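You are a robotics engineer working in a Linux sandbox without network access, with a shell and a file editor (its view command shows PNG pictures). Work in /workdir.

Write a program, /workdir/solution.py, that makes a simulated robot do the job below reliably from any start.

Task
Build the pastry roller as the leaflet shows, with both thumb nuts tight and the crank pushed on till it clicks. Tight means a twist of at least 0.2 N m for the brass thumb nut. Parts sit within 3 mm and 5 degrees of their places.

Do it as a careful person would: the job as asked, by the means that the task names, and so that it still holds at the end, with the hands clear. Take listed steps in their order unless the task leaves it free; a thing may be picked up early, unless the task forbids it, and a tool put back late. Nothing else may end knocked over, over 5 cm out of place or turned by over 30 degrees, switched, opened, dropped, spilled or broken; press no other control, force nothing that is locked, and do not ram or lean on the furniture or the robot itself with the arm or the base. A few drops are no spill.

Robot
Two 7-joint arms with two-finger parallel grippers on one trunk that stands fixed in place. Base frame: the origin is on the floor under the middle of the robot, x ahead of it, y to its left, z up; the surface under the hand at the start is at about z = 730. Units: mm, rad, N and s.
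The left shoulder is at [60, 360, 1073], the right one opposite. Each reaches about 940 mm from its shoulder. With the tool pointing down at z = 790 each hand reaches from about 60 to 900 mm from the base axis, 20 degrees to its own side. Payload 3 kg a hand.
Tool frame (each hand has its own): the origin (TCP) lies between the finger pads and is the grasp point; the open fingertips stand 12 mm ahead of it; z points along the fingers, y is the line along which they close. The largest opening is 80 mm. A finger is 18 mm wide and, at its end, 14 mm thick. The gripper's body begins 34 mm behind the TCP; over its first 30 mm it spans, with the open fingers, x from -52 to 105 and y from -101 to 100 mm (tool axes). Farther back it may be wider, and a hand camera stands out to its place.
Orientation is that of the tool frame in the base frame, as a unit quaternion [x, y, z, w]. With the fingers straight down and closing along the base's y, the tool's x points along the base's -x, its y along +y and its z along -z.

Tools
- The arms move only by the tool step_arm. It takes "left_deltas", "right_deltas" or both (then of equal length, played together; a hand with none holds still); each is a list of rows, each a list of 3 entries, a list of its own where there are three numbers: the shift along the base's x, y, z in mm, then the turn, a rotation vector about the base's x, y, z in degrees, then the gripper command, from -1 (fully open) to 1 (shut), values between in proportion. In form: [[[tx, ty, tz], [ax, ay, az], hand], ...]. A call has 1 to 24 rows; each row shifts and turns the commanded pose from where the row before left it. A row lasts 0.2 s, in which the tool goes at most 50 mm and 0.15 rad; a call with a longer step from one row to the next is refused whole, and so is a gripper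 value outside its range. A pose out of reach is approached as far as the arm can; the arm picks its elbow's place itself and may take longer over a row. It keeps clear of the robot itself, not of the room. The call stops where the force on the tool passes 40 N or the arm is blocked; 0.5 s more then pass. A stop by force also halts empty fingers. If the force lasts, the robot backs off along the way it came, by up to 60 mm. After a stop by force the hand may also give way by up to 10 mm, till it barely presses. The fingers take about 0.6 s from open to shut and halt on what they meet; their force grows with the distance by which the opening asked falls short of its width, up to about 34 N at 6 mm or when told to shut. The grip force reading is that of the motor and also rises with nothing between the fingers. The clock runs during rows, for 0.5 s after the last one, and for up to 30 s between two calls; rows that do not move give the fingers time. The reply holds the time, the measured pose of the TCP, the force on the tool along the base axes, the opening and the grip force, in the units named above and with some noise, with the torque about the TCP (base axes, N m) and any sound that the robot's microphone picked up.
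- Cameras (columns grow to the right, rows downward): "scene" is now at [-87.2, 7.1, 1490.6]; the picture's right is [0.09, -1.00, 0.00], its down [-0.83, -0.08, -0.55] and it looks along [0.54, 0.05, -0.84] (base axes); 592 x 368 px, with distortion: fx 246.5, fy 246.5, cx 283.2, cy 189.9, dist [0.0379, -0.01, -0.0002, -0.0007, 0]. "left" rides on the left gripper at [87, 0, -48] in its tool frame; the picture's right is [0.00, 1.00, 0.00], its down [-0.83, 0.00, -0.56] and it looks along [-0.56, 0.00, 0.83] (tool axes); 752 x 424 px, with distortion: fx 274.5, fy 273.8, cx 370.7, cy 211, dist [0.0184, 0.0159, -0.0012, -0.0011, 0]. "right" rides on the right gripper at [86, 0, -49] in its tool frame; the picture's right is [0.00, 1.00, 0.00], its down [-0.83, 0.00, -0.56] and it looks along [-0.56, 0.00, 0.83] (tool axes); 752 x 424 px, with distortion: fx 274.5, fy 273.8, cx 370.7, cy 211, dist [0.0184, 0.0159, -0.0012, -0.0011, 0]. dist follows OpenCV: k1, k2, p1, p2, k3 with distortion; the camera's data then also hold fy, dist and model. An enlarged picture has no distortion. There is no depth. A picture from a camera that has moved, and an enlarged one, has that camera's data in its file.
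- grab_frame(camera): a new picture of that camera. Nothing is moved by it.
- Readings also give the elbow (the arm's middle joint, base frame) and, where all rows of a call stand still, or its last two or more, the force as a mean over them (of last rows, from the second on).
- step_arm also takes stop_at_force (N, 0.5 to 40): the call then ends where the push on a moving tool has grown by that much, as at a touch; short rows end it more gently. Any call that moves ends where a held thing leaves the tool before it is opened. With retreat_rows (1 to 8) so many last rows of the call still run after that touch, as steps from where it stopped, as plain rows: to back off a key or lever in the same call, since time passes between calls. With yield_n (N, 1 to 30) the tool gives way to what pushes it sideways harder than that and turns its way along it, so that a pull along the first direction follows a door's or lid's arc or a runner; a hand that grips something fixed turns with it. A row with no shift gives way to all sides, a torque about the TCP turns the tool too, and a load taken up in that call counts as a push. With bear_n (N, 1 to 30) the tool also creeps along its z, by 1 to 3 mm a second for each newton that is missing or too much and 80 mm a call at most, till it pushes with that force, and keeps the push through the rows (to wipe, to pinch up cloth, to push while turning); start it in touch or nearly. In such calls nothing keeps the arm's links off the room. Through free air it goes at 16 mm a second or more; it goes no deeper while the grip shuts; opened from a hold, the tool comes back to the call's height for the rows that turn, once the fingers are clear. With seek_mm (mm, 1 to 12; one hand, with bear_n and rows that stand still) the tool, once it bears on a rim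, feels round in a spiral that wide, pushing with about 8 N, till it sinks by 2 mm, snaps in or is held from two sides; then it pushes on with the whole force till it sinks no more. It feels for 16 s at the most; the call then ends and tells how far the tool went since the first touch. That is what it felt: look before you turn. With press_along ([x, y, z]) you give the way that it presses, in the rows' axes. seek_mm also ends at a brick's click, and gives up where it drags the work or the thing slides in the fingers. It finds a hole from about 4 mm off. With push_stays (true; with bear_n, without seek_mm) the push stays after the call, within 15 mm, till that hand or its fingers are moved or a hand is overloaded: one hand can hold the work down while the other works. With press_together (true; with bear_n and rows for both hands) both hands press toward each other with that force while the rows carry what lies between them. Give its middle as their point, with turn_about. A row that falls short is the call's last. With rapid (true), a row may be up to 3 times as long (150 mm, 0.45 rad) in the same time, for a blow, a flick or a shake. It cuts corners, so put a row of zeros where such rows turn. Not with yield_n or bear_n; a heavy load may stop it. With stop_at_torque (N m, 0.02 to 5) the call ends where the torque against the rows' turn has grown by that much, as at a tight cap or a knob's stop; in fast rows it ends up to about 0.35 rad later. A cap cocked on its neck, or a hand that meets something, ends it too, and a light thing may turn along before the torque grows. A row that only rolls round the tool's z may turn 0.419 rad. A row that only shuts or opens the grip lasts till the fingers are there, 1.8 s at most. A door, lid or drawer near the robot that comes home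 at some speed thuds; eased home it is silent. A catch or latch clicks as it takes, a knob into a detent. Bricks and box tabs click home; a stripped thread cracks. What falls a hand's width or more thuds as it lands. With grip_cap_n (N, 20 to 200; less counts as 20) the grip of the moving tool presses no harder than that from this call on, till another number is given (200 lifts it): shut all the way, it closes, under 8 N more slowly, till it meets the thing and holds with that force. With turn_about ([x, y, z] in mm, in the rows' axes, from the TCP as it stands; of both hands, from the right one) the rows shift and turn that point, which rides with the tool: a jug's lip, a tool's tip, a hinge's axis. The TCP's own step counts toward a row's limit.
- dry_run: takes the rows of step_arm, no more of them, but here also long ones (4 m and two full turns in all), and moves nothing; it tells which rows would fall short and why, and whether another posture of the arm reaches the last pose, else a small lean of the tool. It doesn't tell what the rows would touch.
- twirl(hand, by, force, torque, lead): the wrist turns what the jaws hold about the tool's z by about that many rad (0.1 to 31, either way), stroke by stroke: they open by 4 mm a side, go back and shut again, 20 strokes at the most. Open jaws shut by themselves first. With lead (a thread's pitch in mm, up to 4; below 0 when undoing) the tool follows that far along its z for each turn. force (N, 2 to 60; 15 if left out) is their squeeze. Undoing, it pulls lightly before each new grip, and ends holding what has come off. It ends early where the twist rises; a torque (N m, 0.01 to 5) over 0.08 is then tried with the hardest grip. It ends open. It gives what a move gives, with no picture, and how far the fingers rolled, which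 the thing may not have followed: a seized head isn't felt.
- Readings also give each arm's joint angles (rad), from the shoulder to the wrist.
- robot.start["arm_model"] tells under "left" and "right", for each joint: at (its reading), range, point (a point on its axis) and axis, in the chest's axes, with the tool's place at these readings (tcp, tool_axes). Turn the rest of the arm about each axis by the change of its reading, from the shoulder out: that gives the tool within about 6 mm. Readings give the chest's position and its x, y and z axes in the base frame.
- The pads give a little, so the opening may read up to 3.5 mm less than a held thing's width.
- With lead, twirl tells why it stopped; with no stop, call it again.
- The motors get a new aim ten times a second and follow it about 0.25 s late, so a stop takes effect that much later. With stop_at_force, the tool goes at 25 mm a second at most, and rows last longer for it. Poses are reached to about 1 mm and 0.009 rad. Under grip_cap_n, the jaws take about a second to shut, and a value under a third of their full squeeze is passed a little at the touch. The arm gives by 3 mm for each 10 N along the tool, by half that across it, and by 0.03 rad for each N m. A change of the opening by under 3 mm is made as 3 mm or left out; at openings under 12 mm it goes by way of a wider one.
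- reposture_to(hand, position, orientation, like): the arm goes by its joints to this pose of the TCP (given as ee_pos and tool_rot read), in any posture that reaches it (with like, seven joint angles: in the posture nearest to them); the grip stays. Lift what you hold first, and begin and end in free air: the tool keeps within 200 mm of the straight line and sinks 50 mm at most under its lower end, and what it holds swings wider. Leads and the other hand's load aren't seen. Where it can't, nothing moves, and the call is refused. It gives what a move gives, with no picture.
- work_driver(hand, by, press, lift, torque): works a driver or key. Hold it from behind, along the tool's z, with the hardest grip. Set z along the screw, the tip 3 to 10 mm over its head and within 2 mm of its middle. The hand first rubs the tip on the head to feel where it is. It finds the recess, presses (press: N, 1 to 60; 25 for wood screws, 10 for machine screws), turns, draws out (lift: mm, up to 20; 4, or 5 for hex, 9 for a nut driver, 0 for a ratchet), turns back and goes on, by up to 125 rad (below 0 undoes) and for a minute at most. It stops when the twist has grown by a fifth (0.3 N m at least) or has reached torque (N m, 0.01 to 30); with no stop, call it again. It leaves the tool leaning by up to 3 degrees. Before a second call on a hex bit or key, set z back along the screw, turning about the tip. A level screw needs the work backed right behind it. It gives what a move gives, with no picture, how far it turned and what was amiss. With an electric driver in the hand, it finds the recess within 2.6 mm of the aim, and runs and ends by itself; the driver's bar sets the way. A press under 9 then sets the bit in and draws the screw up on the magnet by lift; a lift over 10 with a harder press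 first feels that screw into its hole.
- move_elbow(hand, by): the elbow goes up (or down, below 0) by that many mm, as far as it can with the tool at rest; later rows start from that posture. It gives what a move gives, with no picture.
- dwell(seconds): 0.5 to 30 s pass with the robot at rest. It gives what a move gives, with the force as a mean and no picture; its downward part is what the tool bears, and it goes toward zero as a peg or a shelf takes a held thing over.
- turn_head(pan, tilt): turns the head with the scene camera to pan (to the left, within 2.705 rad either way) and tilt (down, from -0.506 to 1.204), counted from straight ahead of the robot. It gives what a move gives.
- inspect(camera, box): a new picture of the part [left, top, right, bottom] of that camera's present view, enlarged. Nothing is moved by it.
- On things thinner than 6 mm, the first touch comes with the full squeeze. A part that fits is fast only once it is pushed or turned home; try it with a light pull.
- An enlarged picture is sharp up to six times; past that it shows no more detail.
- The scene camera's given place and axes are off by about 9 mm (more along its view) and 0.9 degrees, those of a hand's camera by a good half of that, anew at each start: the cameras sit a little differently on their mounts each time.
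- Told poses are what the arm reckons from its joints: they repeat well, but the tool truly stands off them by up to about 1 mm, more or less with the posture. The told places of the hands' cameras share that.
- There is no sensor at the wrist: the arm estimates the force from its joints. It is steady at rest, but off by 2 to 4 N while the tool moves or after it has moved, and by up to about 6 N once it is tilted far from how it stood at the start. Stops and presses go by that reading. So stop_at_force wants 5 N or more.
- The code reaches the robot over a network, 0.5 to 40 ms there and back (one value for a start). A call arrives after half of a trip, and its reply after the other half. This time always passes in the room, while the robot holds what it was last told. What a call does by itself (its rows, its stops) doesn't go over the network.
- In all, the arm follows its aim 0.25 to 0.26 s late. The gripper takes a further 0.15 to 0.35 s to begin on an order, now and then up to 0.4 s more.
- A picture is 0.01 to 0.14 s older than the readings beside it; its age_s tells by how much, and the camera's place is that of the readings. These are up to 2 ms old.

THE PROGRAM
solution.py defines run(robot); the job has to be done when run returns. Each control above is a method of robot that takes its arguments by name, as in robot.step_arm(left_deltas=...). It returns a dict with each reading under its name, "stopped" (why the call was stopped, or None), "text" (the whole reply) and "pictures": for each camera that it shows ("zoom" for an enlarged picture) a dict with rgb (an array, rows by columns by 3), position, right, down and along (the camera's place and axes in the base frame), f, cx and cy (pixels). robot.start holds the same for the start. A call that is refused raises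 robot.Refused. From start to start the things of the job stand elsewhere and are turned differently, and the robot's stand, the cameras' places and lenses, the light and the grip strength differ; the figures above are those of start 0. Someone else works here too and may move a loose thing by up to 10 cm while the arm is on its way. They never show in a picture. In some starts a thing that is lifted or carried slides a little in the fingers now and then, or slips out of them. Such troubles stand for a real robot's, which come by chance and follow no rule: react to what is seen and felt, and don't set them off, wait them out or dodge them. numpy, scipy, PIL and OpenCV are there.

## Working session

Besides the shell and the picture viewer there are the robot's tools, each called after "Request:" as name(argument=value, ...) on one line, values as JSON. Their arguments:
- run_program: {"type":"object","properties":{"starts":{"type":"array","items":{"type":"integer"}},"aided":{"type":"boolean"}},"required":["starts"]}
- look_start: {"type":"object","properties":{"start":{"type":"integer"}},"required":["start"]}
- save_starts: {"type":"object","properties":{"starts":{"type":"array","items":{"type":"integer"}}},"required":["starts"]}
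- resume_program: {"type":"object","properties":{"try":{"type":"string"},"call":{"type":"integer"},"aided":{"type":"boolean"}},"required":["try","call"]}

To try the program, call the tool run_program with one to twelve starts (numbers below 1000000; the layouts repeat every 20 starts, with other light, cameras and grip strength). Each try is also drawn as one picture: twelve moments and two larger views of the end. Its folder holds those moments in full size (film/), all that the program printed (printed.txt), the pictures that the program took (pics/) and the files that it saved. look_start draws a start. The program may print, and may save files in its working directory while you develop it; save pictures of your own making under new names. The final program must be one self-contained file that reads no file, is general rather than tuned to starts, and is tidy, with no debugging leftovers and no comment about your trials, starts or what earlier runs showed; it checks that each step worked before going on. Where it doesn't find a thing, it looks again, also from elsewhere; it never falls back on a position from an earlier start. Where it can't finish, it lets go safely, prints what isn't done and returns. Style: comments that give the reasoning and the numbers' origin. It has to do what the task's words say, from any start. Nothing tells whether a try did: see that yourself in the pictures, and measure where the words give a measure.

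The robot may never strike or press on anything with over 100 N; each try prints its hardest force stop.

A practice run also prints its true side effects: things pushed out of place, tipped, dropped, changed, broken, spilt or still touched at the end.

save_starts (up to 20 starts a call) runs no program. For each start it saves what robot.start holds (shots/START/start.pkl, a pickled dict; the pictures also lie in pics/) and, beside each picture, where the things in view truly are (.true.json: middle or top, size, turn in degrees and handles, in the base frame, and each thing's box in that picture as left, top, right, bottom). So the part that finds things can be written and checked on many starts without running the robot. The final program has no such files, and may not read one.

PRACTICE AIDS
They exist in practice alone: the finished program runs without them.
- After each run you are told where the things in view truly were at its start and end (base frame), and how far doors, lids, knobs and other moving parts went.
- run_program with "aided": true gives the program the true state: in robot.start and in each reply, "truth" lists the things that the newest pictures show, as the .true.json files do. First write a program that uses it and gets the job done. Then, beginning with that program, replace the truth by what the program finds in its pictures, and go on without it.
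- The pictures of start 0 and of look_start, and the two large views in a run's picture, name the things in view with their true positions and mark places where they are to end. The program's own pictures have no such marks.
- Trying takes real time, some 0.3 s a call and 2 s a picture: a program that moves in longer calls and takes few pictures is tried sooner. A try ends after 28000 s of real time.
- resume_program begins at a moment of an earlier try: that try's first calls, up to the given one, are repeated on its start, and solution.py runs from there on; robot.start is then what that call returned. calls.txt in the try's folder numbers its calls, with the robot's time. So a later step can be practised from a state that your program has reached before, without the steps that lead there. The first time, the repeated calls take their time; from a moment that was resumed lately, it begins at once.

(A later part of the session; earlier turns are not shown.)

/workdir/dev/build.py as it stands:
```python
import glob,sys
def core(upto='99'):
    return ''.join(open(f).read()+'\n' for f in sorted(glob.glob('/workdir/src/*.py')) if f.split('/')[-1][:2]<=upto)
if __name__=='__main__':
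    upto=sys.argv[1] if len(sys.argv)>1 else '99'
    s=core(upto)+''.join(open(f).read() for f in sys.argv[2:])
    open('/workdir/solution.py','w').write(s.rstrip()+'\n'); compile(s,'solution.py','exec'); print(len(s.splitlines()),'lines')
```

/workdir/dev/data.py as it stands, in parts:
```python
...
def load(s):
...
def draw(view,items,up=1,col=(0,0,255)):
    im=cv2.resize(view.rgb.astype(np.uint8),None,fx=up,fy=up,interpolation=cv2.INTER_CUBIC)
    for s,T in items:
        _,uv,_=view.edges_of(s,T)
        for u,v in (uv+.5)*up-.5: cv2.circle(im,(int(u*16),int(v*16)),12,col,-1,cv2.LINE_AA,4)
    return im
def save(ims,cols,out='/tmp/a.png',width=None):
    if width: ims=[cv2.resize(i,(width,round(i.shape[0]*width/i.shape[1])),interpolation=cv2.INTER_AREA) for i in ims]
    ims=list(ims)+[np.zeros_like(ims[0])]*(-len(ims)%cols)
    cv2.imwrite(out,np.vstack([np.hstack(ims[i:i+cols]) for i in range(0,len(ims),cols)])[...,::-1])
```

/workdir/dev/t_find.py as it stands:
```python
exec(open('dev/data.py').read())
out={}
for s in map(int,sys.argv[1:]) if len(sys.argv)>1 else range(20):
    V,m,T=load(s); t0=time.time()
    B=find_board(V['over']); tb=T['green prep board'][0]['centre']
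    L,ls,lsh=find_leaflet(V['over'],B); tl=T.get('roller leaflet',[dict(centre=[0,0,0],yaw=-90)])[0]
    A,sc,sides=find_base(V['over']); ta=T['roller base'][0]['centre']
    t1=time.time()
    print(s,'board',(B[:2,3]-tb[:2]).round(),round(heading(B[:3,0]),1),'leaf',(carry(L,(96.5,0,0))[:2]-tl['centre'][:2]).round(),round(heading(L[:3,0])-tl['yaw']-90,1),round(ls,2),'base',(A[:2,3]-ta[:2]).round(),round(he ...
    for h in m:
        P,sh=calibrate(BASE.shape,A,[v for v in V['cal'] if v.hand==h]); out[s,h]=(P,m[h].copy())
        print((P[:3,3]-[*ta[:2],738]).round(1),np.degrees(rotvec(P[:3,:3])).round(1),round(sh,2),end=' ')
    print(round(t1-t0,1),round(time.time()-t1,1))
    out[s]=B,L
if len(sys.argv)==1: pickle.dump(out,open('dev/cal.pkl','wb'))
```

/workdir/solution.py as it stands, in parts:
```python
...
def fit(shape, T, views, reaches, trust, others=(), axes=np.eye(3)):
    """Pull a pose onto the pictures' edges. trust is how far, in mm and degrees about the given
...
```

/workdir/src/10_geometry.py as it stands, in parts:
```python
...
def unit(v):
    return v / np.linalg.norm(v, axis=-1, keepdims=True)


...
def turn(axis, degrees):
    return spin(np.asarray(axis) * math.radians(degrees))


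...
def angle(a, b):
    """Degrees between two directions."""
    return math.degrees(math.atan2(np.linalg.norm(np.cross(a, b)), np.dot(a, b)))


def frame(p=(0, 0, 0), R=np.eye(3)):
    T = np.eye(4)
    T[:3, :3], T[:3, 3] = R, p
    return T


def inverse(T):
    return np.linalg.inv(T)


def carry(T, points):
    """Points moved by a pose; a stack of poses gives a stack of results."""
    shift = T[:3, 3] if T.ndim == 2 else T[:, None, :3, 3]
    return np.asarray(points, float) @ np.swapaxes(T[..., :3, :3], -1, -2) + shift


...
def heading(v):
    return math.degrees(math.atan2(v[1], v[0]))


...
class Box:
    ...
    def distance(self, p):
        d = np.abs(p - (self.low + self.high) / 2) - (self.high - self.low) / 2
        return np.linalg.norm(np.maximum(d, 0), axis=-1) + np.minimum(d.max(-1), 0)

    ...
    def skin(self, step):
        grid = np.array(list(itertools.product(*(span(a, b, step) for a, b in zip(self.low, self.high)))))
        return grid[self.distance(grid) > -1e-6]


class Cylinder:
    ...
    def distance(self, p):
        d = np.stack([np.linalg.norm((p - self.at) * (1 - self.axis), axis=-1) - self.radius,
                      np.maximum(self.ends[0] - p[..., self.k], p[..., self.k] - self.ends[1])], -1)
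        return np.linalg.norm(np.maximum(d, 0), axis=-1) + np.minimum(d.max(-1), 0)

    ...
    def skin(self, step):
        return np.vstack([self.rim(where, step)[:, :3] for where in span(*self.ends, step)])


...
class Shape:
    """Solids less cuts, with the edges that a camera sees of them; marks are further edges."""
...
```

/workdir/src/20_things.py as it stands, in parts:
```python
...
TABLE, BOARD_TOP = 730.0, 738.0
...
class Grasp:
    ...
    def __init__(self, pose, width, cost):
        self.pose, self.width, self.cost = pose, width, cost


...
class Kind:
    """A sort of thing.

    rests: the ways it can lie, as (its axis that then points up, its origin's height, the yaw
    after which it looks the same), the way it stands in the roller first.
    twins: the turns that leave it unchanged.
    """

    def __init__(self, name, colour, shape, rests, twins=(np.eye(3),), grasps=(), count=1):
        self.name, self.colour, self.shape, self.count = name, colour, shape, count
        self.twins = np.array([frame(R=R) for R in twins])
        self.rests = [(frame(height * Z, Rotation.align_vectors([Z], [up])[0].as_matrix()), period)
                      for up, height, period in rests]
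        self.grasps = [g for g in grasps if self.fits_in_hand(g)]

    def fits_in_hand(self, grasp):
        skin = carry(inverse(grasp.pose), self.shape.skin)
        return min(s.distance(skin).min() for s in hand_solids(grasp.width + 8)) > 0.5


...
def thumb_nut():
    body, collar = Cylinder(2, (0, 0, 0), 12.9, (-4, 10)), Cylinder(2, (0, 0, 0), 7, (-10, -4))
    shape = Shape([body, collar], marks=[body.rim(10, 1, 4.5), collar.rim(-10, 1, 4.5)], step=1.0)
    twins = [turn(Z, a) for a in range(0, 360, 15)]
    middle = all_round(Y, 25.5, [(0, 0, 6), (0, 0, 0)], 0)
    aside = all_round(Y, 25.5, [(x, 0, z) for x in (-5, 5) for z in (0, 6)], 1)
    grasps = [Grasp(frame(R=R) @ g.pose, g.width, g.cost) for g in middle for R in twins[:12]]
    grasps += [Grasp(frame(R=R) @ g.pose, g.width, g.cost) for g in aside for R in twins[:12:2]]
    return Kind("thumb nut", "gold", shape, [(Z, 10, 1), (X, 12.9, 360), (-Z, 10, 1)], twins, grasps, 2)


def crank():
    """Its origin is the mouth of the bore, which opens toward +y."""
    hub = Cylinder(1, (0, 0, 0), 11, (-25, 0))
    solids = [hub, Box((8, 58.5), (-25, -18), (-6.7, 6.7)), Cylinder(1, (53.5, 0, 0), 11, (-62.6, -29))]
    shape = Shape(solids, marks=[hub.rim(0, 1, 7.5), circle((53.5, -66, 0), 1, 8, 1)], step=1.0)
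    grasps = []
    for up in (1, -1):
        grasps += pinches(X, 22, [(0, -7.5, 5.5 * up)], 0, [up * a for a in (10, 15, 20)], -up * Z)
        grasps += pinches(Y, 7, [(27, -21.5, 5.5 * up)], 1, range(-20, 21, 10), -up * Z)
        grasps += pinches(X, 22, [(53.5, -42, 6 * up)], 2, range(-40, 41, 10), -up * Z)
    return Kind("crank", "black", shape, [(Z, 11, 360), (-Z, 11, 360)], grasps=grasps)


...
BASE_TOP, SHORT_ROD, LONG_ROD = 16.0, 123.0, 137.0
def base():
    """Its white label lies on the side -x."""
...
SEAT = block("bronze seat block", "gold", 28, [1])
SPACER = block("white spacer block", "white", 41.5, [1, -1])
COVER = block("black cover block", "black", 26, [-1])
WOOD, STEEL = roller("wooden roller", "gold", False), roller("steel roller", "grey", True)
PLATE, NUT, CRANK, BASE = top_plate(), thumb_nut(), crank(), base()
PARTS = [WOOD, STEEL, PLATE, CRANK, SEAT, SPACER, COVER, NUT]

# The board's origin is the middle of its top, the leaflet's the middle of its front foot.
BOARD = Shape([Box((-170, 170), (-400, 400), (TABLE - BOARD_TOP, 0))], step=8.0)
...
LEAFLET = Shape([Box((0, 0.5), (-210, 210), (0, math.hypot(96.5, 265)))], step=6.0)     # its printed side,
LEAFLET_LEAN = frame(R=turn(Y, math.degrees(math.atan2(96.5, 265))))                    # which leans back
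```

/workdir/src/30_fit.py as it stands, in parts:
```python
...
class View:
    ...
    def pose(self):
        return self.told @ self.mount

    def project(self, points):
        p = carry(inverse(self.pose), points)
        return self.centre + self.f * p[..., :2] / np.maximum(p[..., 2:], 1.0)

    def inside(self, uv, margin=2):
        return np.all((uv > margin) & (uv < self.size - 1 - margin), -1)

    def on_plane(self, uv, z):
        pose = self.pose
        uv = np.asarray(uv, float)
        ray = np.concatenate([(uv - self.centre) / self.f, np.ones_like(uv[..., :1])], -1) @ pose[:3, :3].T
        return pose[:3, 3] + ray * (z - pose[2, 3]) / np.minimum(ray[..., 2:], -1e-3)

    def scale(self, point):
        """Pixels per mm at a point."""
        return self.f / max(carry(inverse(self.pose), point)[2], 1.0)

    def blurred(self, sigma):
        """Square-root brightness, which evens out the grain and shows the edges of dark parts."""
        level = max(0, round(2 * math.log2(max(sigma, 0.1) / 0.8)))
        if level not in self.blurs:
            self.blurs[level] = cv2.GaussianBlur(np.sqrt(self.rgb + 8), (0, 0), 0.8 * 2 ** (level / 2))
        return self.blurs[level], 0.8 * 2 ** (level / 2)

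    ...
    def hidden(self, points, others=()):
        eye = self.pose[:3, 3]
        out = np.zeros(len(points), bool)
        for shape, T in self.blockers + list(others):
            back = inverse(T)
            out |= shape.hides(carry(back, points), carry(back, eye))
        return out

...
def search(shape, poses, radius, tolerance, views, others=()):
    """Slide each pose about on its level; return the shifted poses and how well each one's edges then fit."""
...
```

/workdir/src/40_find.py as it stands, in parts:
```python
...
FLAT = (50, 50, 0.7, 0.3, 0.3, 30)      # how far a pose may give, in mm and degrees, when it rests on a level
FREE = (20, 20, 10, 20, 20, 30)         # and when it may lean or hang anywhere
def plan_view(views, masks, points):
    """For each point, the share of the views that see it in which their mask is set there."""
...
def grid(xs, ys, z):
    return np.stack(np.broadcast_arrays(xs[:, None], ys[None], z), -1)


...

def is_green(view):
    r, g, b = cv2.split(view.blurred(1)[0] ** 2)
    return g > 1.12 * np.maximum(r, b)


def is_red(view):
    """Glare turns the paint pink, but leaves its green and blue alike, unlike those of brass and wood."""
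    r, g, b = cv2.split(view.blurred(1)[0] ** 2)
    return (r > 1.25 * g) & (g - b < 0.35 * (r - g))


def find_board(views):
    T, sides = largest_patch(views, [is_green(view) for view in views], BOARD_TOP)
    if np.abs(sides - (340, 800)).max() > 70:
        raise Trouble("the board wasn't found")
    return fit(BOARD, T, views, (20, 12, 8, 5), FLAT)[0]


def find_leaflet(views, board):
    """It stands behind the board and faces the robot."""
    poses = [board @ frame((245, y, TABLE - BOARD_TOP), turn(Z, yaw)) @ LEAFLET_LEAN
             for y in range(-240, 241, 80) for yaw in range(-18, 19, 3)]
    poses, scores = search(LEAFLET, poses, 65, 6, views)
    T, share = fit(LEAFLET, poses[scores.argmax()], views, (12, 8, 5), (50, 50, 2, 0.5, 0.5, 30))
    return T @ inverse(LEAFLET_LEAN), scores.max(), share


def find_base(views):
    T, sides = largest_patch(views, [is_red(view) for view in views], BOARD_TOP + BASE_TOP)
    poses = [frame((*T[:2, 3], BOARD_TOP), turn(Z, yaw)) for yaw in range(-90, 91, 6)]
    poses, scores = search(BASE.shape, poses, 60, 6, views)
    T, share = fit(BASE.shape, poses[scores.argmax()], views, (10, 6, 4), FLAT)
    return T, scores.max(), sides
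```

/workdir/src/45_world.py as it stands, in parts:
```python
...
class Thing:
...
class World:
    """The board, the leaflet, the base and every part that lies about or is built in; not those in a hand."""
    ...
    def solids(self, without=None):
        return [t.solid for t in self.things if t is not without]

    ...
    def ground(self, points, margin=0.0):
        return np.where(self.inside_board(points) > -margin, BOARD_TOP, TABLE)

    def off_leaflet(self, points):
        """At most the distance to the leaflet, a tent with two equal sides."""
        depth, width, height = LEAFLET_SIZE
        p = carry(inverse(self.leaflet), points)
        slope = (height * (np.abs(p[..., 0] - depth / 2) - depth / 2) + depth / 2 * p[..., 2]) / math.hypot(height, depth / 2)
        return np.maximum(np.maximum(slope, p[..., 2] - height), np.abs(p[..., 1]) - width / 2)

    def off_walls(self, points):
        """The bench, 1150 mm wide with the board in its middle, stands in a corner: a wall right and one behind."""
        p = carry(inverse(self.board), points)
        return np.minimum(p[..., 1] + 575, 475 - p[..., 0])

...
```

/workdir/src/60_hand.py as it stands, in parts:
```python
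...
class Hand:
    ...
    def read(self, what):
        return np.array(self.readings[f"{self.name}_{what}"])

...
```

```bash
cd /workdir && cat >> dev/data.py <<'E'
def loadcal(s):
    V,m,T=load(s); C=pickle.load(open('dev/cal.pkl','rb'))
    for h in m: m[h][:]=C[s,h][1]
    return V,m,T,C[s][0],C[s,'right'][0]
E
python - <<'E'
exec(open('dev/data.py').read())
ims=[]
for s in (9,13,14,15,16,17,18,19):
    V,m,T,B,A=loadcal(s)
    B=find_board(V['over']); tb=T['green prep board'][0]['centre']
    L,ls,lsh=find_leaflet(V['over'],B); tl=T.get('roller leaflet',[dict(centre=[0,0,0],yaw=-90)])[0]
    print(s,'board',(B[:2,3]-tb[:2]).round(1),round(heading(B[:3,0]),1),'leaf',(carry(L,(96.5,0,0))[:2]-tl['centre'][:2]).round(),round(heading(L[:3,0])-tl['yaw']-90,1),round(ls,2),round(lsh,2))
    if s in(9,16,17): ims+=[draw(v,[(LEAFLET,L@LEAFLET_LEAN),(BOARD,B)]) for v in V['over'][2:]]
save(ims,2)
E
```

```text
9 board [-0.8 -1.2] 0.1 leaf [18. -1.] -1.2 0.42 0.69
13 board [-1.7  0.2] -0.2 leaf [ 4. -1.] 0.6 0.49 0.61
14 board [1.1 0.4] -0.0 leaf [2. 0.] 1.4 0.44 0.42
15 board [-1.   0.3] -0.0 leaf [ 6. -1.] -0.4 0.47 0.6
16 board [0.3 0.3] 0.0 leaf [9. 3.] 2.6 0.47 0.53
17 board [0.5 2.5] -0.2 leaf [ 3. -2.] -0.1 0.44 0.5
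18 board [0.4 0.6] -0.3 leaf [ 2. -0.] 0.1 0.45 0.6
19 board [-1.4  0.1] 0.1 leaf [ 6. -0.] 0.1 0.48 0.63
```

View /tmp/a.png

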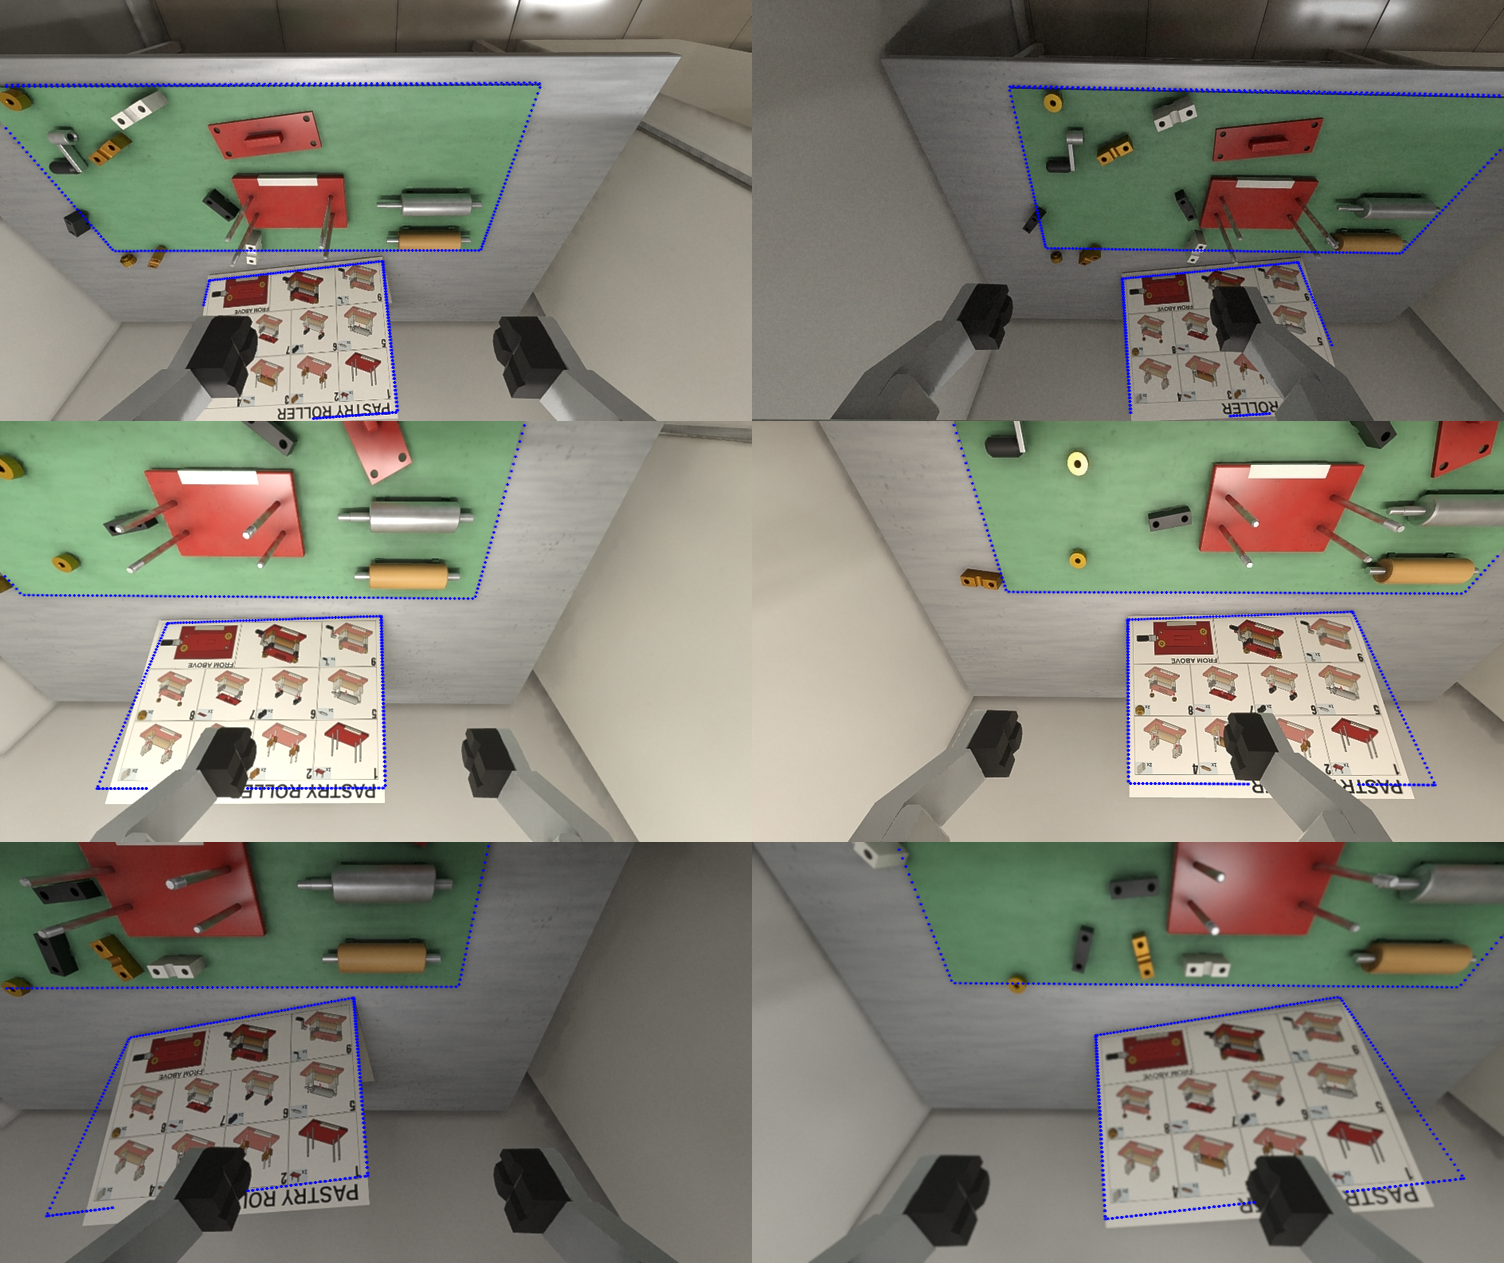

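```bash
cd /workdir && python - <<'E'
exec(open('dev/data.py').read())
LEAFLET=Shape([Box((0,0.5),(-210,210),(0,297))],step=6.0); LEAFLET_LEAN=frame(R=turn(Y,27))
for s in (9,13,14,15,16,17,18,19):
    V,m,T,B,A=loadcal(s)
    L,ls,lsh=find_leaflet(V['over'],B); tl=T.get('roller leaflet',[dict(centre=[0,0,0],yaw=-90)])[0]
    F,sh=fit(LEAFLET,L@LEAFLET_LEAN,V['over'],(8,5,3,3),FREE)
    print(s,'leaf',(carry(L,(96.5,0,0))[:2]-tl['centre'][:2]).round(),round(heading(L[:3,0])-tl['yaw']-90,1),round(ls,2),round(lsh,2),'free',F[2,3].round(1),round(angle(F[:3,2],Z),1),carry(F,(0,0,297))[2].round(1),round(sh,2))
E
```

```text
9 leaf [ 3. -1.] -0.5 0.7 0.86 free 732.9 25.3 1001.5 0.85
13 leaf [9. 2.] 2.1 0.6 0.72 free 737.6 30.2 994.2 0.72
14 leaf [ 1. -1.] 1.4 0.46 0.58 free 731.7 29.9 989.3 0.61
15 leaf [7. 1.] 1.2 0.57 0.65 free 730.2 30.5 986.0 0.71
16 leaf [ 0. -1.] 0.3 0.61 0.81 free 738.9 30.1 995.8 0.81
17 leaf [ 3. -2.] -1.0 0.59 0.66 free 739.0 29.8 996.8 0.67
18 leaf [ 3. -3.] -0.2 0.52 0.64 free 739.0 30.3 995.3 0.75
19 leaf [4. 3.] 1.4 0.6 0.8 free 732.9 30.7 988.2 0.81
```

```bash
cd /workdir && python - <<'E'
s=open('src/20_things.py').read()
i=s.index("# The board's origin is the middle")
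s=s[:i]+'''# The board's origin is the middle of its top. The leaflet is an A3 sheet that leans back on a stand;
# its origin is the middle of its lower edge, about level with the board's top.
BOARD = Shape([Box((-170, 170), (-400, 400), (TABLE - BOARD_TOP, 0))], step=8.0)
LEAFLET, LEAFLET_LEAN = Shape([Box((0, 0.5), (-210, 210), (0, 297))], step=6.0), turn(Y, 30)
'''
open('src/20_things.py','w').write(s)
s=open('src/45_world.py').read()
i=s.index('    def off_leaflet'); j=s.index('    def off_walls')
s=s[:i]+'''    def off_leaflet(self, points):
        """At most the distance to the leaflet and to the space behind it, where its stand is."""
        p = carry(inverse(self.leaflet), points)
        return np.maximum(np.maximum(-p[..., 0], points[..., 2] - carry(self.leaflet, 297 * Z)[2]), np.abs(p[..., 1]) - 210)

'''+s[j:]
open('src/45_world.py','w').write(s)
s=open('src/40_find.py').read()
i=s.index('def find_leaflet'); j=s.index('def find_base')
s=s[:i]+'''def find_leaflet(views, board):
    """It stands behind the board and faces the robot."""
    poses = [board @ frame((245, y, 0), turn(Z, yaw) @ LEAFLET_LEAN) for y in range(-240, 241, 80) for yaw in range(-18, 19, 3)]
    poses, scores = search(LEAFLET, poses, 65, 6, views)
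    T, share = fit(LEAFLET, poses[scores.argmax()], views, (12, 8, 5), (50, 50, 2, 0.5, 0.5, 30))
    return T, scores.max(), share


'''+s[j:]
open('src/40_find.py','w').write(s)
s=open('dev/t_find.py').read()
s=s.replace("(carry(L,(96.5,0,0))[:2]","((L[:3,3]+96.5*unit(L[:3,0]*[1,1,0]))[:2]")
open('dev/t_find.py','w').write(s)
E
python dev/t_find.py | cut -c1-62
```

```text
0 board [-6. -3.] -0.5 leaf [5. 3.] 0.2 0.49 base [-5.  1.] -0
1 board [-4.  0.] -0.1 leaf [-5. -1.] -1.0 0.61 base [-2.  2.]
2 board [-1. -5.] -0.3 leaf [-0. -5.] 0.3 0.6 base [ 0. -6.] -
3 board [-5.  0.] 0.4 leaf [-7.  4.] -0.6 0.58 base [-6.  2.] 
4 board [ 2. -5.] -0.3 leaf [1. 1.] 2.1 0.6 base [-7.  1.] 0.8
5 board [-3. -6.] -0.8 leaf [-4. -5.] -0.4 0.56 base [-3. -2.]
6 board [ 2. -3.] 0.2 leaf [ 5. -2.] 0.3 0.6 base [2. 0.] 0.3 
7 board [-1. -5.] -0.1 leaf [-0. -8.] -0.3 0.47 base [7. 1.] 0
8 board [ 2. -3.] 0.4 leaf [ 2. -3.] -0.1 0.59 base [-4. -1.] 
9 board [-3.  3.] -0.0 leaf [-1.  0.] -1.2 0.53 base [ 6. -0.]
10 board [ 0. -6.] -0.0 leaf [10. -0.] 2.0 0.6 base [ 4. -1.] 
11 board [-4.  3.] -0.2 leaf [-10.  -1.] 1.0 0.65 base [-2. -4
12 board [-3. -5.] 0.3 leaf [1. 6.] 1.9 0.43 base [-9.  2.] 0.
13 board [-2. -1.] 0.1 leaf [-2.  1.] 1.1 0.63 base [-2.  2.] 
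14 board [-1.  2.] 0.0 leaf [9. 5.] 4.8 0.51 base [-1. -0.] 0.
15 board [-5.  2.] -0.2 leaf [-4.  1.] -0.8 0.66 base [-4.  0.
16 board [  2. -11.] -0.3 leaf [-1. -4.] 2.6 0.52 base [2. 2.]
17 board [-5.  6.] -0.6 leaf [ 4. -3.] -1.8 0.52 base [-6. -1.
18 board [-1.  7.] -0.8 leaf [-3. -6.] -1.7 0.57 base [ 1. -5.
19 board [-7. -9.] 1.1 leaf [-12.  -8.] 2.3 0.59 base [ -5. -1
```

```bash
cd /workdir && cat > dev/t_col.py <<'E'
exec(open('dev/data.py').read())
NAMES={'bronze seat block':SEAT,'white spacer block':SPACER,'black cover block':COVER,'wooden roller':WOOD,'steel drive roller':STEEL,'red top plate':PLATE,'brass thumb nut':NUT,'roller crank':CRANK}
rows={}; crops={}
for s in range(20):
    V,m,T,B,A=loadcal(s)
    for n,K in NAMES.items():
        for t in T[n]:
            c=np.array(t['centre'],float)
            for v in V['survey']:
                uv=v.project(c)
                if v.inside(uv,25) and not v.hidden(c[None])[0]:
                    r=round(45*v.scale(c)); u,w=uv.astype(int)
                    im=cv2.getRectSubPix(v.rgb.astype(np.uint8),(2*r,2*r),(float(u),float(w)))
                    crops.setdefault(n,[]).append(cv2.resize(im,(64,64),interpolation=cv2.INTER_AREA))
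ims=[]
for n in ('bronze seat block','brass thumb nut','white spacer block','black cover block'):
    c=crops[n]; print(n,len(c)); ims+=c+[np.zeros_like(c[0])]*(-len(c)%26)
for n in ('roller crank','red top plate','wooden roller','steel drive roller'): ims+=crops[n][::2][:26]+[np.zeros_like(c[0])]*max(0,26-len(crops[n][::2]))
save(ims,26)
E
python dev/t_col.py
```

```text
bronze seat block 95
brass thumb nut 103
white spacer block 91
black cover block 102
```

View /tmp/a.png

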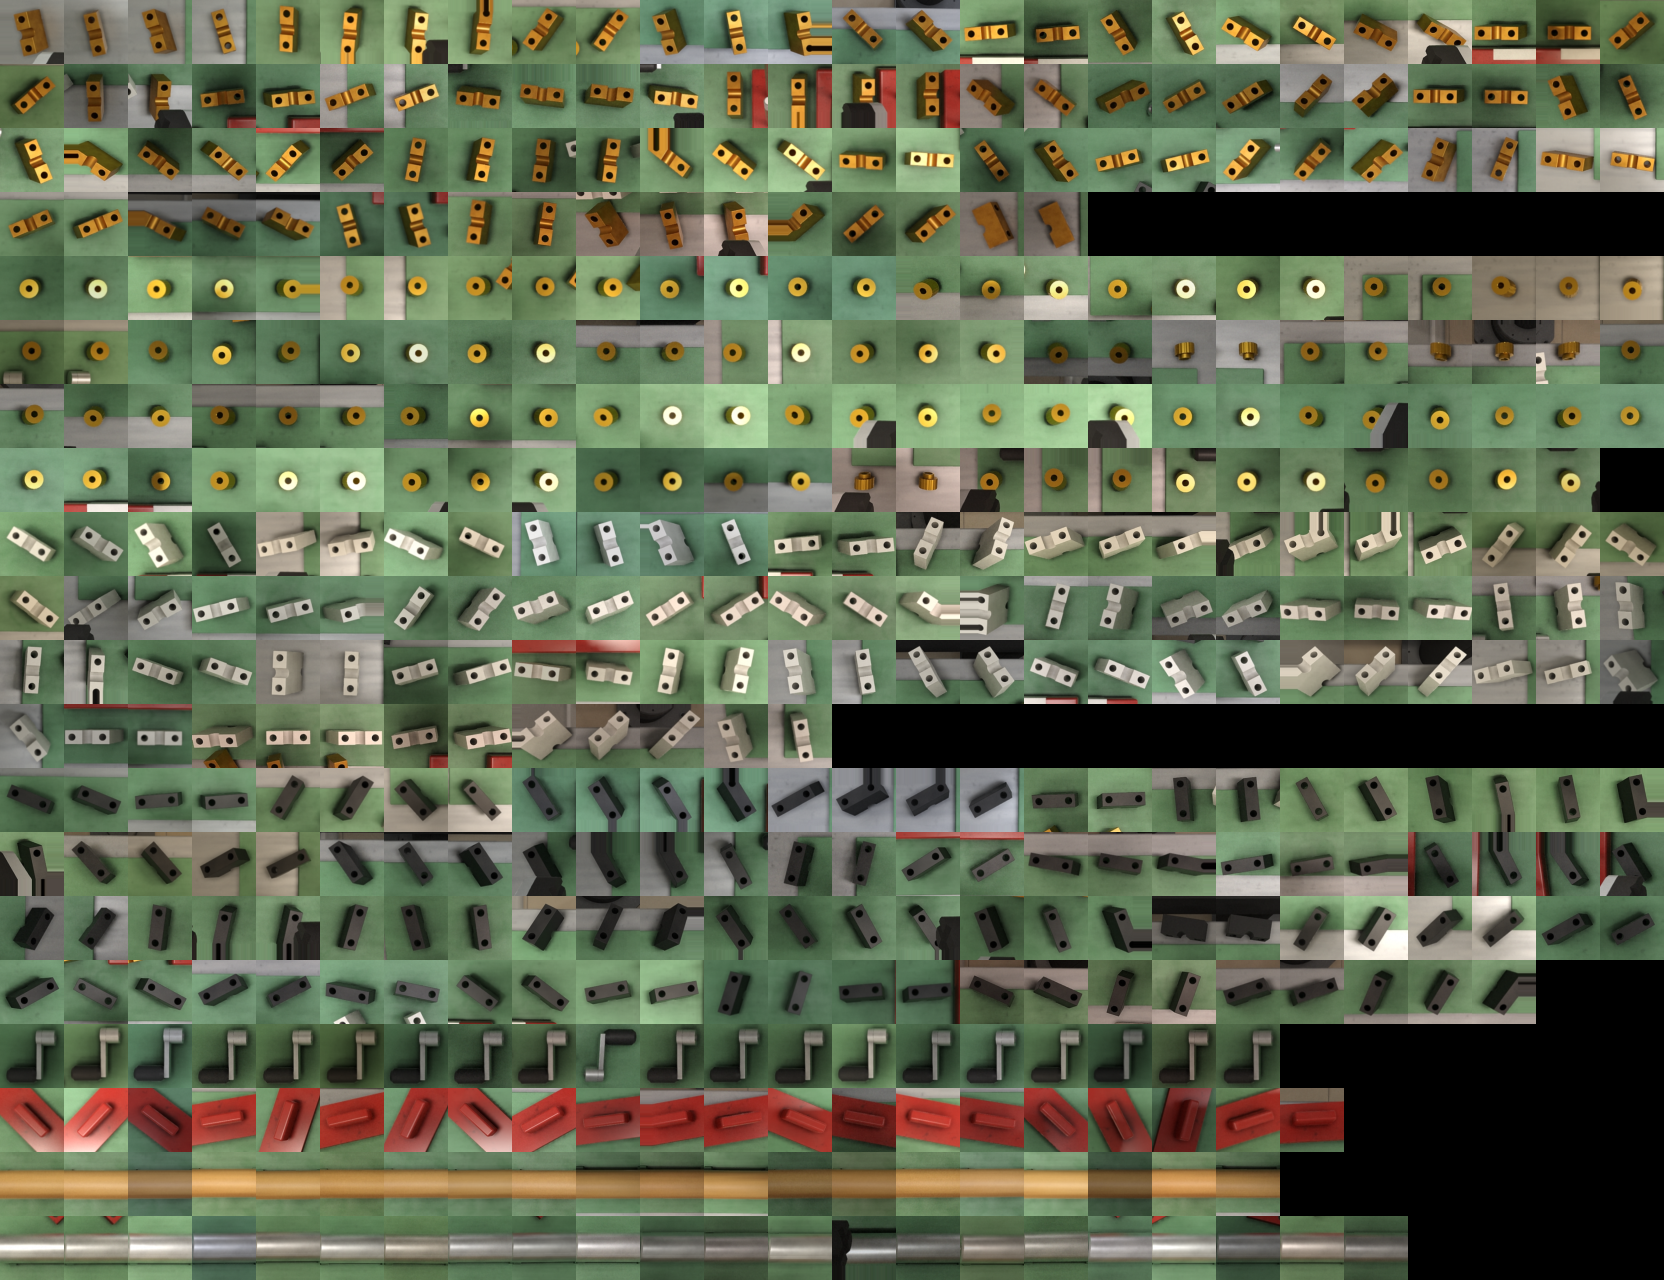

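```bash
cd /workdir && python - <<'E'
s=open('src/20_things.py').read()
s=s.replace('''    def __init__(self, name, colour, shape, rests, twins=(np.eye(3),), grasps=(), count=1):
        self.name, self.colour, self.shape, self.count = name, colour, shape, count
''','''    def __init__(self, name, colour, shape, rests, twins=(np.eye(3),), grasps=(), count=1, patch=(0, 0, 0)):
        self.name, self.colour, self.shape, self.count, self.patch = name, colour, shape, count, patch
''')
s=s.replace('''    twins: the turns that leave it unchanged.
''','''    twins: the turns that leave it unchanged.
    patch: the point in it where its colour is.
''')
s=s.replace('''(-Z, 11, 360)], grasps=grasps)''','''(-Z, 11, 360)], grasps=grasps, patch=(53.5, -46, 0))''')
s=s.replace('"white spacer block", "white"','"white spacer block", "light"').replace('"black cover block", "black"','"black cover block", "dark"').replace('"steel roller", "grey"','"steel roller", "light"').replace('Kind("crank", "black"','Kind("crank", "dark"').replace('Kind("thumb nut", "gold"','Kind("thumb nut", "brass"')
open('src/20_things.py','w').write(s)
s=open('src/40_find.py').read()
i=s.index('def is_green'); j=s.index('def find_board')
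s=s[:i]+'''def colours(view):
    """Masks for the things' colours. Light and dark are told against the median of 130 mm around."""
    image = view.blurred(1)[0] ** 2
    r, g, b = cv2.split(image)
    green = g > 1.12 * np.maximum(r, b)
    # Glare turns the red paint pink, but leaves its green and blue alike, unlike those of brass and wood.
    red = (r > 1.25 * g) & (g - b < 0.35 * (r - g))
    gold = (b < 0.72 * g) & ~green & ~red
    plain = ~(green | red | gold)
    small = cv2.resize(image.clip(0, 255).astype(np.uint8), None, fx=0.125, fy=0.125, interpolation=cv2.INTER_AREA)
    window = 2 * min(round(65 * view.scale(view.on_plane(view.centre, BOARD_TOP)) / 8), 25) + 1
    around = cv2.resize(cv2.medianBlur(small, max(window, 3)), r.shape[::-1]).astype(np.float32)
    on_board = around[..., 1] > 1.12 * around[..., [0, 2]].max(2)
    brightness = image.sum(2) / (around.sum(2) + 1)
    light = plain & (brightness > np.where(on_board, 0.8, 1.08))
    # Seen from straight above, a brass face mirrors the lamp and is all but white.
    return dict(green=green, red=red, gold=gold, light=light, dark=plain & (brightness < 0.8),
                brass=gold | (light & (brightness > 1.4)))


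'''+s[j:]
s=s.replace("[is_green(view) for view in views]",'[colours(view)["green"] for view in views]').replace("[is_red(view) for view in views]",'[colours(view)["red"] for view in views]')
s+='''

def silhouette(view, solids, margin=0):
    """The pixels that the things cover."""
    mask = np.zeros(view.size[::-1], np.uint8)
    for shape, T in solids:
        for solid in shape.solids:
            points = carry(T, solid.skin(30 if isinstance(solid, Box) else 10))
            if carry(inverse(view.pose), points)[:, 2].min() > 10:
                hull = cv2.convexHull(view.project(points).round().astype(np.int32))
                cv2.fillConvexPoly(mask, hull, 1)
    return cv2.dilate(mask, np.ones((2 * margin + 1,) * 2, np.uint8)) > 0


def laid_flat(kind, T, world):
    """The nearest pose in which the thing rests on the level under it, and how many degrees off it is."""
    ways = [(T @ twin, rest) for twin in kind.twins for rest, _ in kind.rests]
    T, rest = max(ways, key=lambda way: way[0][2, :3] @ way[1][2, :3])
    up = T[:3, :3] @ rest[2, :3]
    R = Rotation.align_vectors([Z], [up])[0].as_matrix() @ T[:3, :3]
    return frame((*T[:2, 3], world.level(T[:3, 3]) + rest[2, 3]), R), angle(up, Z)


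def settle(kind, T, views, world, reach, without=None):
    """Fit a loose thing. It is taken to rest flat unless the pictures clearly show that it leans."""
    others = world.solids(without)
    free = fit(kind.shape, T, views, (reach, reach, reach / 2, 1.5, 1.5), FREE, others)
    flat = fit(kind.shape, laid_flat(kind, free[0], world)[0], views, (3, 1.5, 1.5), FLAT, others)
    return flat if flat[1] > free[1] - 0.04 else free


def locate(kind, seed, radius, views, world, without=None):
    """The pose near a point that fits the pictures best, of all the ways in which the thing can lie."""
    tolerance, found = max(2, kind.shape.radius / 20), []
    for k, (rest, period) in enumerate(kind.rests):
        about = frame(-carry(rest, kind.patch) * [1, 1, 0]) @ rest
        poses = [frame((*seed[:2], world.level(seed)), turn(Z, yaw)) @ about for yaw in np.arange(0, period, 7.5)]
        poses, scores = search(kind.shape, poses, radius, tolerance, views, world.solids(without))
        best = scores.argmax()
        # Most parts look much the same after a half turn, so that is tried as well.
        for i in [best] + [(best + 24) % 48] * (period == 360):
            found.append((scores[i], poses[i], 0.02 * (k == 0)))
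    top = max(f[0] for f in found)
    fits = [(*settle(kind, T, views, world, 2.5 * tolerance, without), bonus) for score, T, bonus in found if score > 0.7 * top]
    return max(fits, key=lambda f: f[1] + f[2], default=(np.eye(4), 0))[:2]


def best_views(views, point):
    """Up to three views that have the point well inside them."""
    seeing = [v for v in views if v.inside(v.project(point), 12) and not v.hidden(point[None])[0]]
    return sorted(seeing, key=lambda v: np.abs(2 * v.project(point) / v.size - 1).max())[:3]


def find_parts(views, world, wanted):
    """Add the wanted number of each kind to the world, as far as the pictures show them."""
    cells = carry(world.board, grid(np.arange(-230, 300, 4.0), np.arange(-570, 571, 4.0), 14.0))
    masks = [colours(view) for view in views]
    for kind in PARTS:
        known = [silhouette(view, world.solids() + [(LEAFLET, world.leaflet)], 3) for view in views]
        share = plan_view(views, [m[kind.colour] & ~k for m, k in zip(masks, known)], cells.reshape(-1, 3))
        share = cv2.GaussianBlur(share.reshape(cells.shape[:2]), (0, 0), min(kind.shape.radius, 60) / 12)
        found = []
        while wanted[kind] and len(found) < 8 and sum(f[1] > 0.55 for f in found) < wanted[kind] and share.max() > 0.1:
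            seed = cells[np.unravel_index(share.argmax(), share.shape)]
            share[np.linalg.norm(cells - seed, axis=2) < min(kind.shape.radius, 40)] = 0
            near = best_views(views, seed)
            if near:
                T, edges = locate(kind, seed, min(0.6 * kind.shape.radius + 4, 30), near, world)
                inside = [(silhouette(v, [(kind.shape, T)]), masks[views.index(v)][kind.colour]) for v in near]
                tint = sum((a & b).sum() for a, b in inside) / (sum(a.sum() for a, _ in inside) + 1)
                LOG.append((kind, T, edges, tint, seed))
                if tint > 0.15 and all(np.linalg.norm((T - f[0])[:3, 3]) > 12 for f in found):
                    found.append((T, edges))
                    if edges > 0.55:
                        share[kind.shape.distance(carry(inverse(T), cells)) < 12] = 0
                else:
                    found.append((np.eye(4), 0))
        for T, edges in sorted(found, key=lambda f: -f[1])[:wanted[kind]]:
            if edges > 0.3:
                world.things.append(Thing(kind, T))
'''
open('src/40_find.py','w').write(s)
s=open('src/45_world.py').read()
s=s.replace('''    def off_leaflet''','''    def level(self, point):
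        """The height of what a thing at this point rests on."""
        on_base = self.base and np.all(np.abs(carry(inverse(self.base.pose), point)[:2]) < (58, 94))
        return BOARD_TOP + BASE_TOP if on_base else float(self.ground(point))

    def off_leaflet''')
open('src/45_world.py','w').write(s)
E
cat > dev/t_parts.py <<'E'
exec(open('dev/data.py').read())
NAMES={SEAT:'bronze seat block',SPACER:'white spacer block',COVER:'black cover block',WOOD:'wooden roller',STEEL:'steel drive roller',PLATE:'red top plate',NUT:'brass thumb nut',CRANK:'roller crank'}
MID={STEEL:(0,-10.5,0),PLATE:(0,0,12),CRANK:(26.7,-33,0)}
C=pickle.load(open('dev/cal.pkl','rb'))
for s in map(int,sys.argv[1:]) if len(sys.argv)>1 else range(20):
    V,m,T,B,A=loadcal(s); t0=time.time(); LOG=[]
    w=World(); w.board=find_board(V['over']); w.leaflet=C[s][1]; w.base=Thing(BASE,A); w.things=[w.base]
    find_parts(V['survey'],w,{k:k.count for k in PARTS})
    out=[]; good=[]; bad=[]
    def err(K,P):
        c=carry(P,MID.get(K,(0,0,0))); t=min(T[NAMES[K]],key=lambda t:np.linalg.norm(c-t['centre'])); return c-t['centre'],t
    for th in w.things[1:]:
        e,t=err(th.kind,th.pose); tilt=angle(th.pose[:3,2],Z)
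        if np.abs(e).max()>2.5 or (th.kind not in(WOOD,STEEL,CRANK) and abs(tilt-t['tilt'])>3): out.append(f"{th.kind.name[:6]} {e.round()} tilt {tilt:.0f}/{t['tilt']}")
    for K,P,e,ti,seed in LOG:
        (good if np.abs(err(K,P)[0]).max()<8 else bad).append((round(float(e),2),round(float(ti),2),K.name[:5]))
    print(s,len(w.things)-1,f'{time.time()-t0:.0f}s',out,'good',min(good),min(good,key=lambda g:g[1]),'bad',len(bad),sorted(bad)[::-1][:2],flush=True)
    pickle.dump([(PARTS.index(t.kind),t.pose) for t in w.things[1:]],open(f'/tmp/world{s}.pkl','wb'))
E
export OMP_NUM_THREADS=1; python dev/t_parts.py 0 9 12 & python dev/t_parts.py 16 19 10; wait
```

```text
16 11 18s ['white  [369. 143.  15.] tilt 101/13', 'white  [374. 370.  -8.] tilt 102/13'] good (0.67, 0.4, 'crank') (0.67, 0.4, 'crank') bad 25 [(0.57, 0.9, 'white'), (0.56, 0.86, 'white')]
0 12 22s ['steel  [ 160. -457.    1.] tilt 5/90', 'crank [  75. -254.  -50.] tilt 134/90', 'white  [296. 194. -18.] tilt 100/0', 'white  [133. 246.  10.] tilt 87/0', 'black  [-86. 568.   8.] tilt 90/0', 'thumb  [-120.    6.   -7.] tilt 104/0'] good (0.65, 0.69, 'black') (0.65, 0.69, 'black') bad 34 [(0.56, 0.89, 'black'), (0.47, 0.94, 'white')]
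9 11 20s ['crank [-157.  -82.    5.] tilt 52/90', 'white  [ 56. 295. -17.] tilt 115/0', 'black  [-246. -132.    7.] tilt 91/0', 'thumb  [ 3.  0. -5.] tilt 10/90'] good (0.57, 0.85, 'thumb') (0.78, 0.7, 'black') bad 28 [(0.59, 0.9, 'black'), (0.52, 0.5, 'crank')]
19 12 26s ['top pl [  0.   1. -18.] tilt 16/14', 'crank [ -45. -245.  -34.] tilt 145/90', 'bronze [-1. -0.  0.] tilt 5/0', 'white  [ -6. 173. -11.] tilt 77/13'] good (0.56, 0.76, 'steel') (0.71, 0.59, 'black') bad 26 [(0.56, 0.95, 'top p'), (0.43, 0.65, 'white')]
10 12 27s ['steel  [159. -48.  -8.] tilt 0/90', 'crank [   9. -250.  -44.] tilt 38/90', 'white  [ 80. 273. -14.] tilt 114/0', 'white  [ 77. 195.  -8.] tilt 114/0'] good (0.63, 0.94, 'thumb') (0.76, 0.67, 'black') bad 29 [(0.49, 0.95, 'white'), (0.49, 0.9, 'white')]
12 12 29s ['steel  [-190.  319.   -8.] tilt 0/90', 'crank [-129.  165.  -13.] tilt 18/90', 'white  [313.  88.  17.] tilt 102/0', 'white  [ 73. 313.  -9.] tilt 102/0', 'black  [ -14. -108.   29.] tilt 75/90', 'black  [ -14. -163.   30.] tilt 106/90', 'thumb  [-310.  304.  -13.] tilt 76/0', 'thumb  [-24. 150.  -6.] tilt 102/0'] good (0.62, 0.9, 'woode') (0.62, 0.9, 'woode') bad 36 [(0.58, 0.78, 'black'), (0.58, 0.62, 'black')]
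```

```bash
cd /workdir && python - <<'E'
exec(open('dev/data.py').read())
V,m,T,B,A=loadcal(12)
ims=[]
for v in V['survey'][:2]+V['survey'][4:]:
    c=colours(v); im=np.zeros(v.rgb.shape,np.uint8)+128
    for k,col in dict(green=(90,140,90),red=(255,0,0),gold=(255,180,0),light=(255,255,255),dark=(0,0,0)).items(): im[c[k]]=col
    ims+=[v.rgb.astype(np.uint8),im]
save(ims,4,width=450)
E
```

```text
(no output)
```

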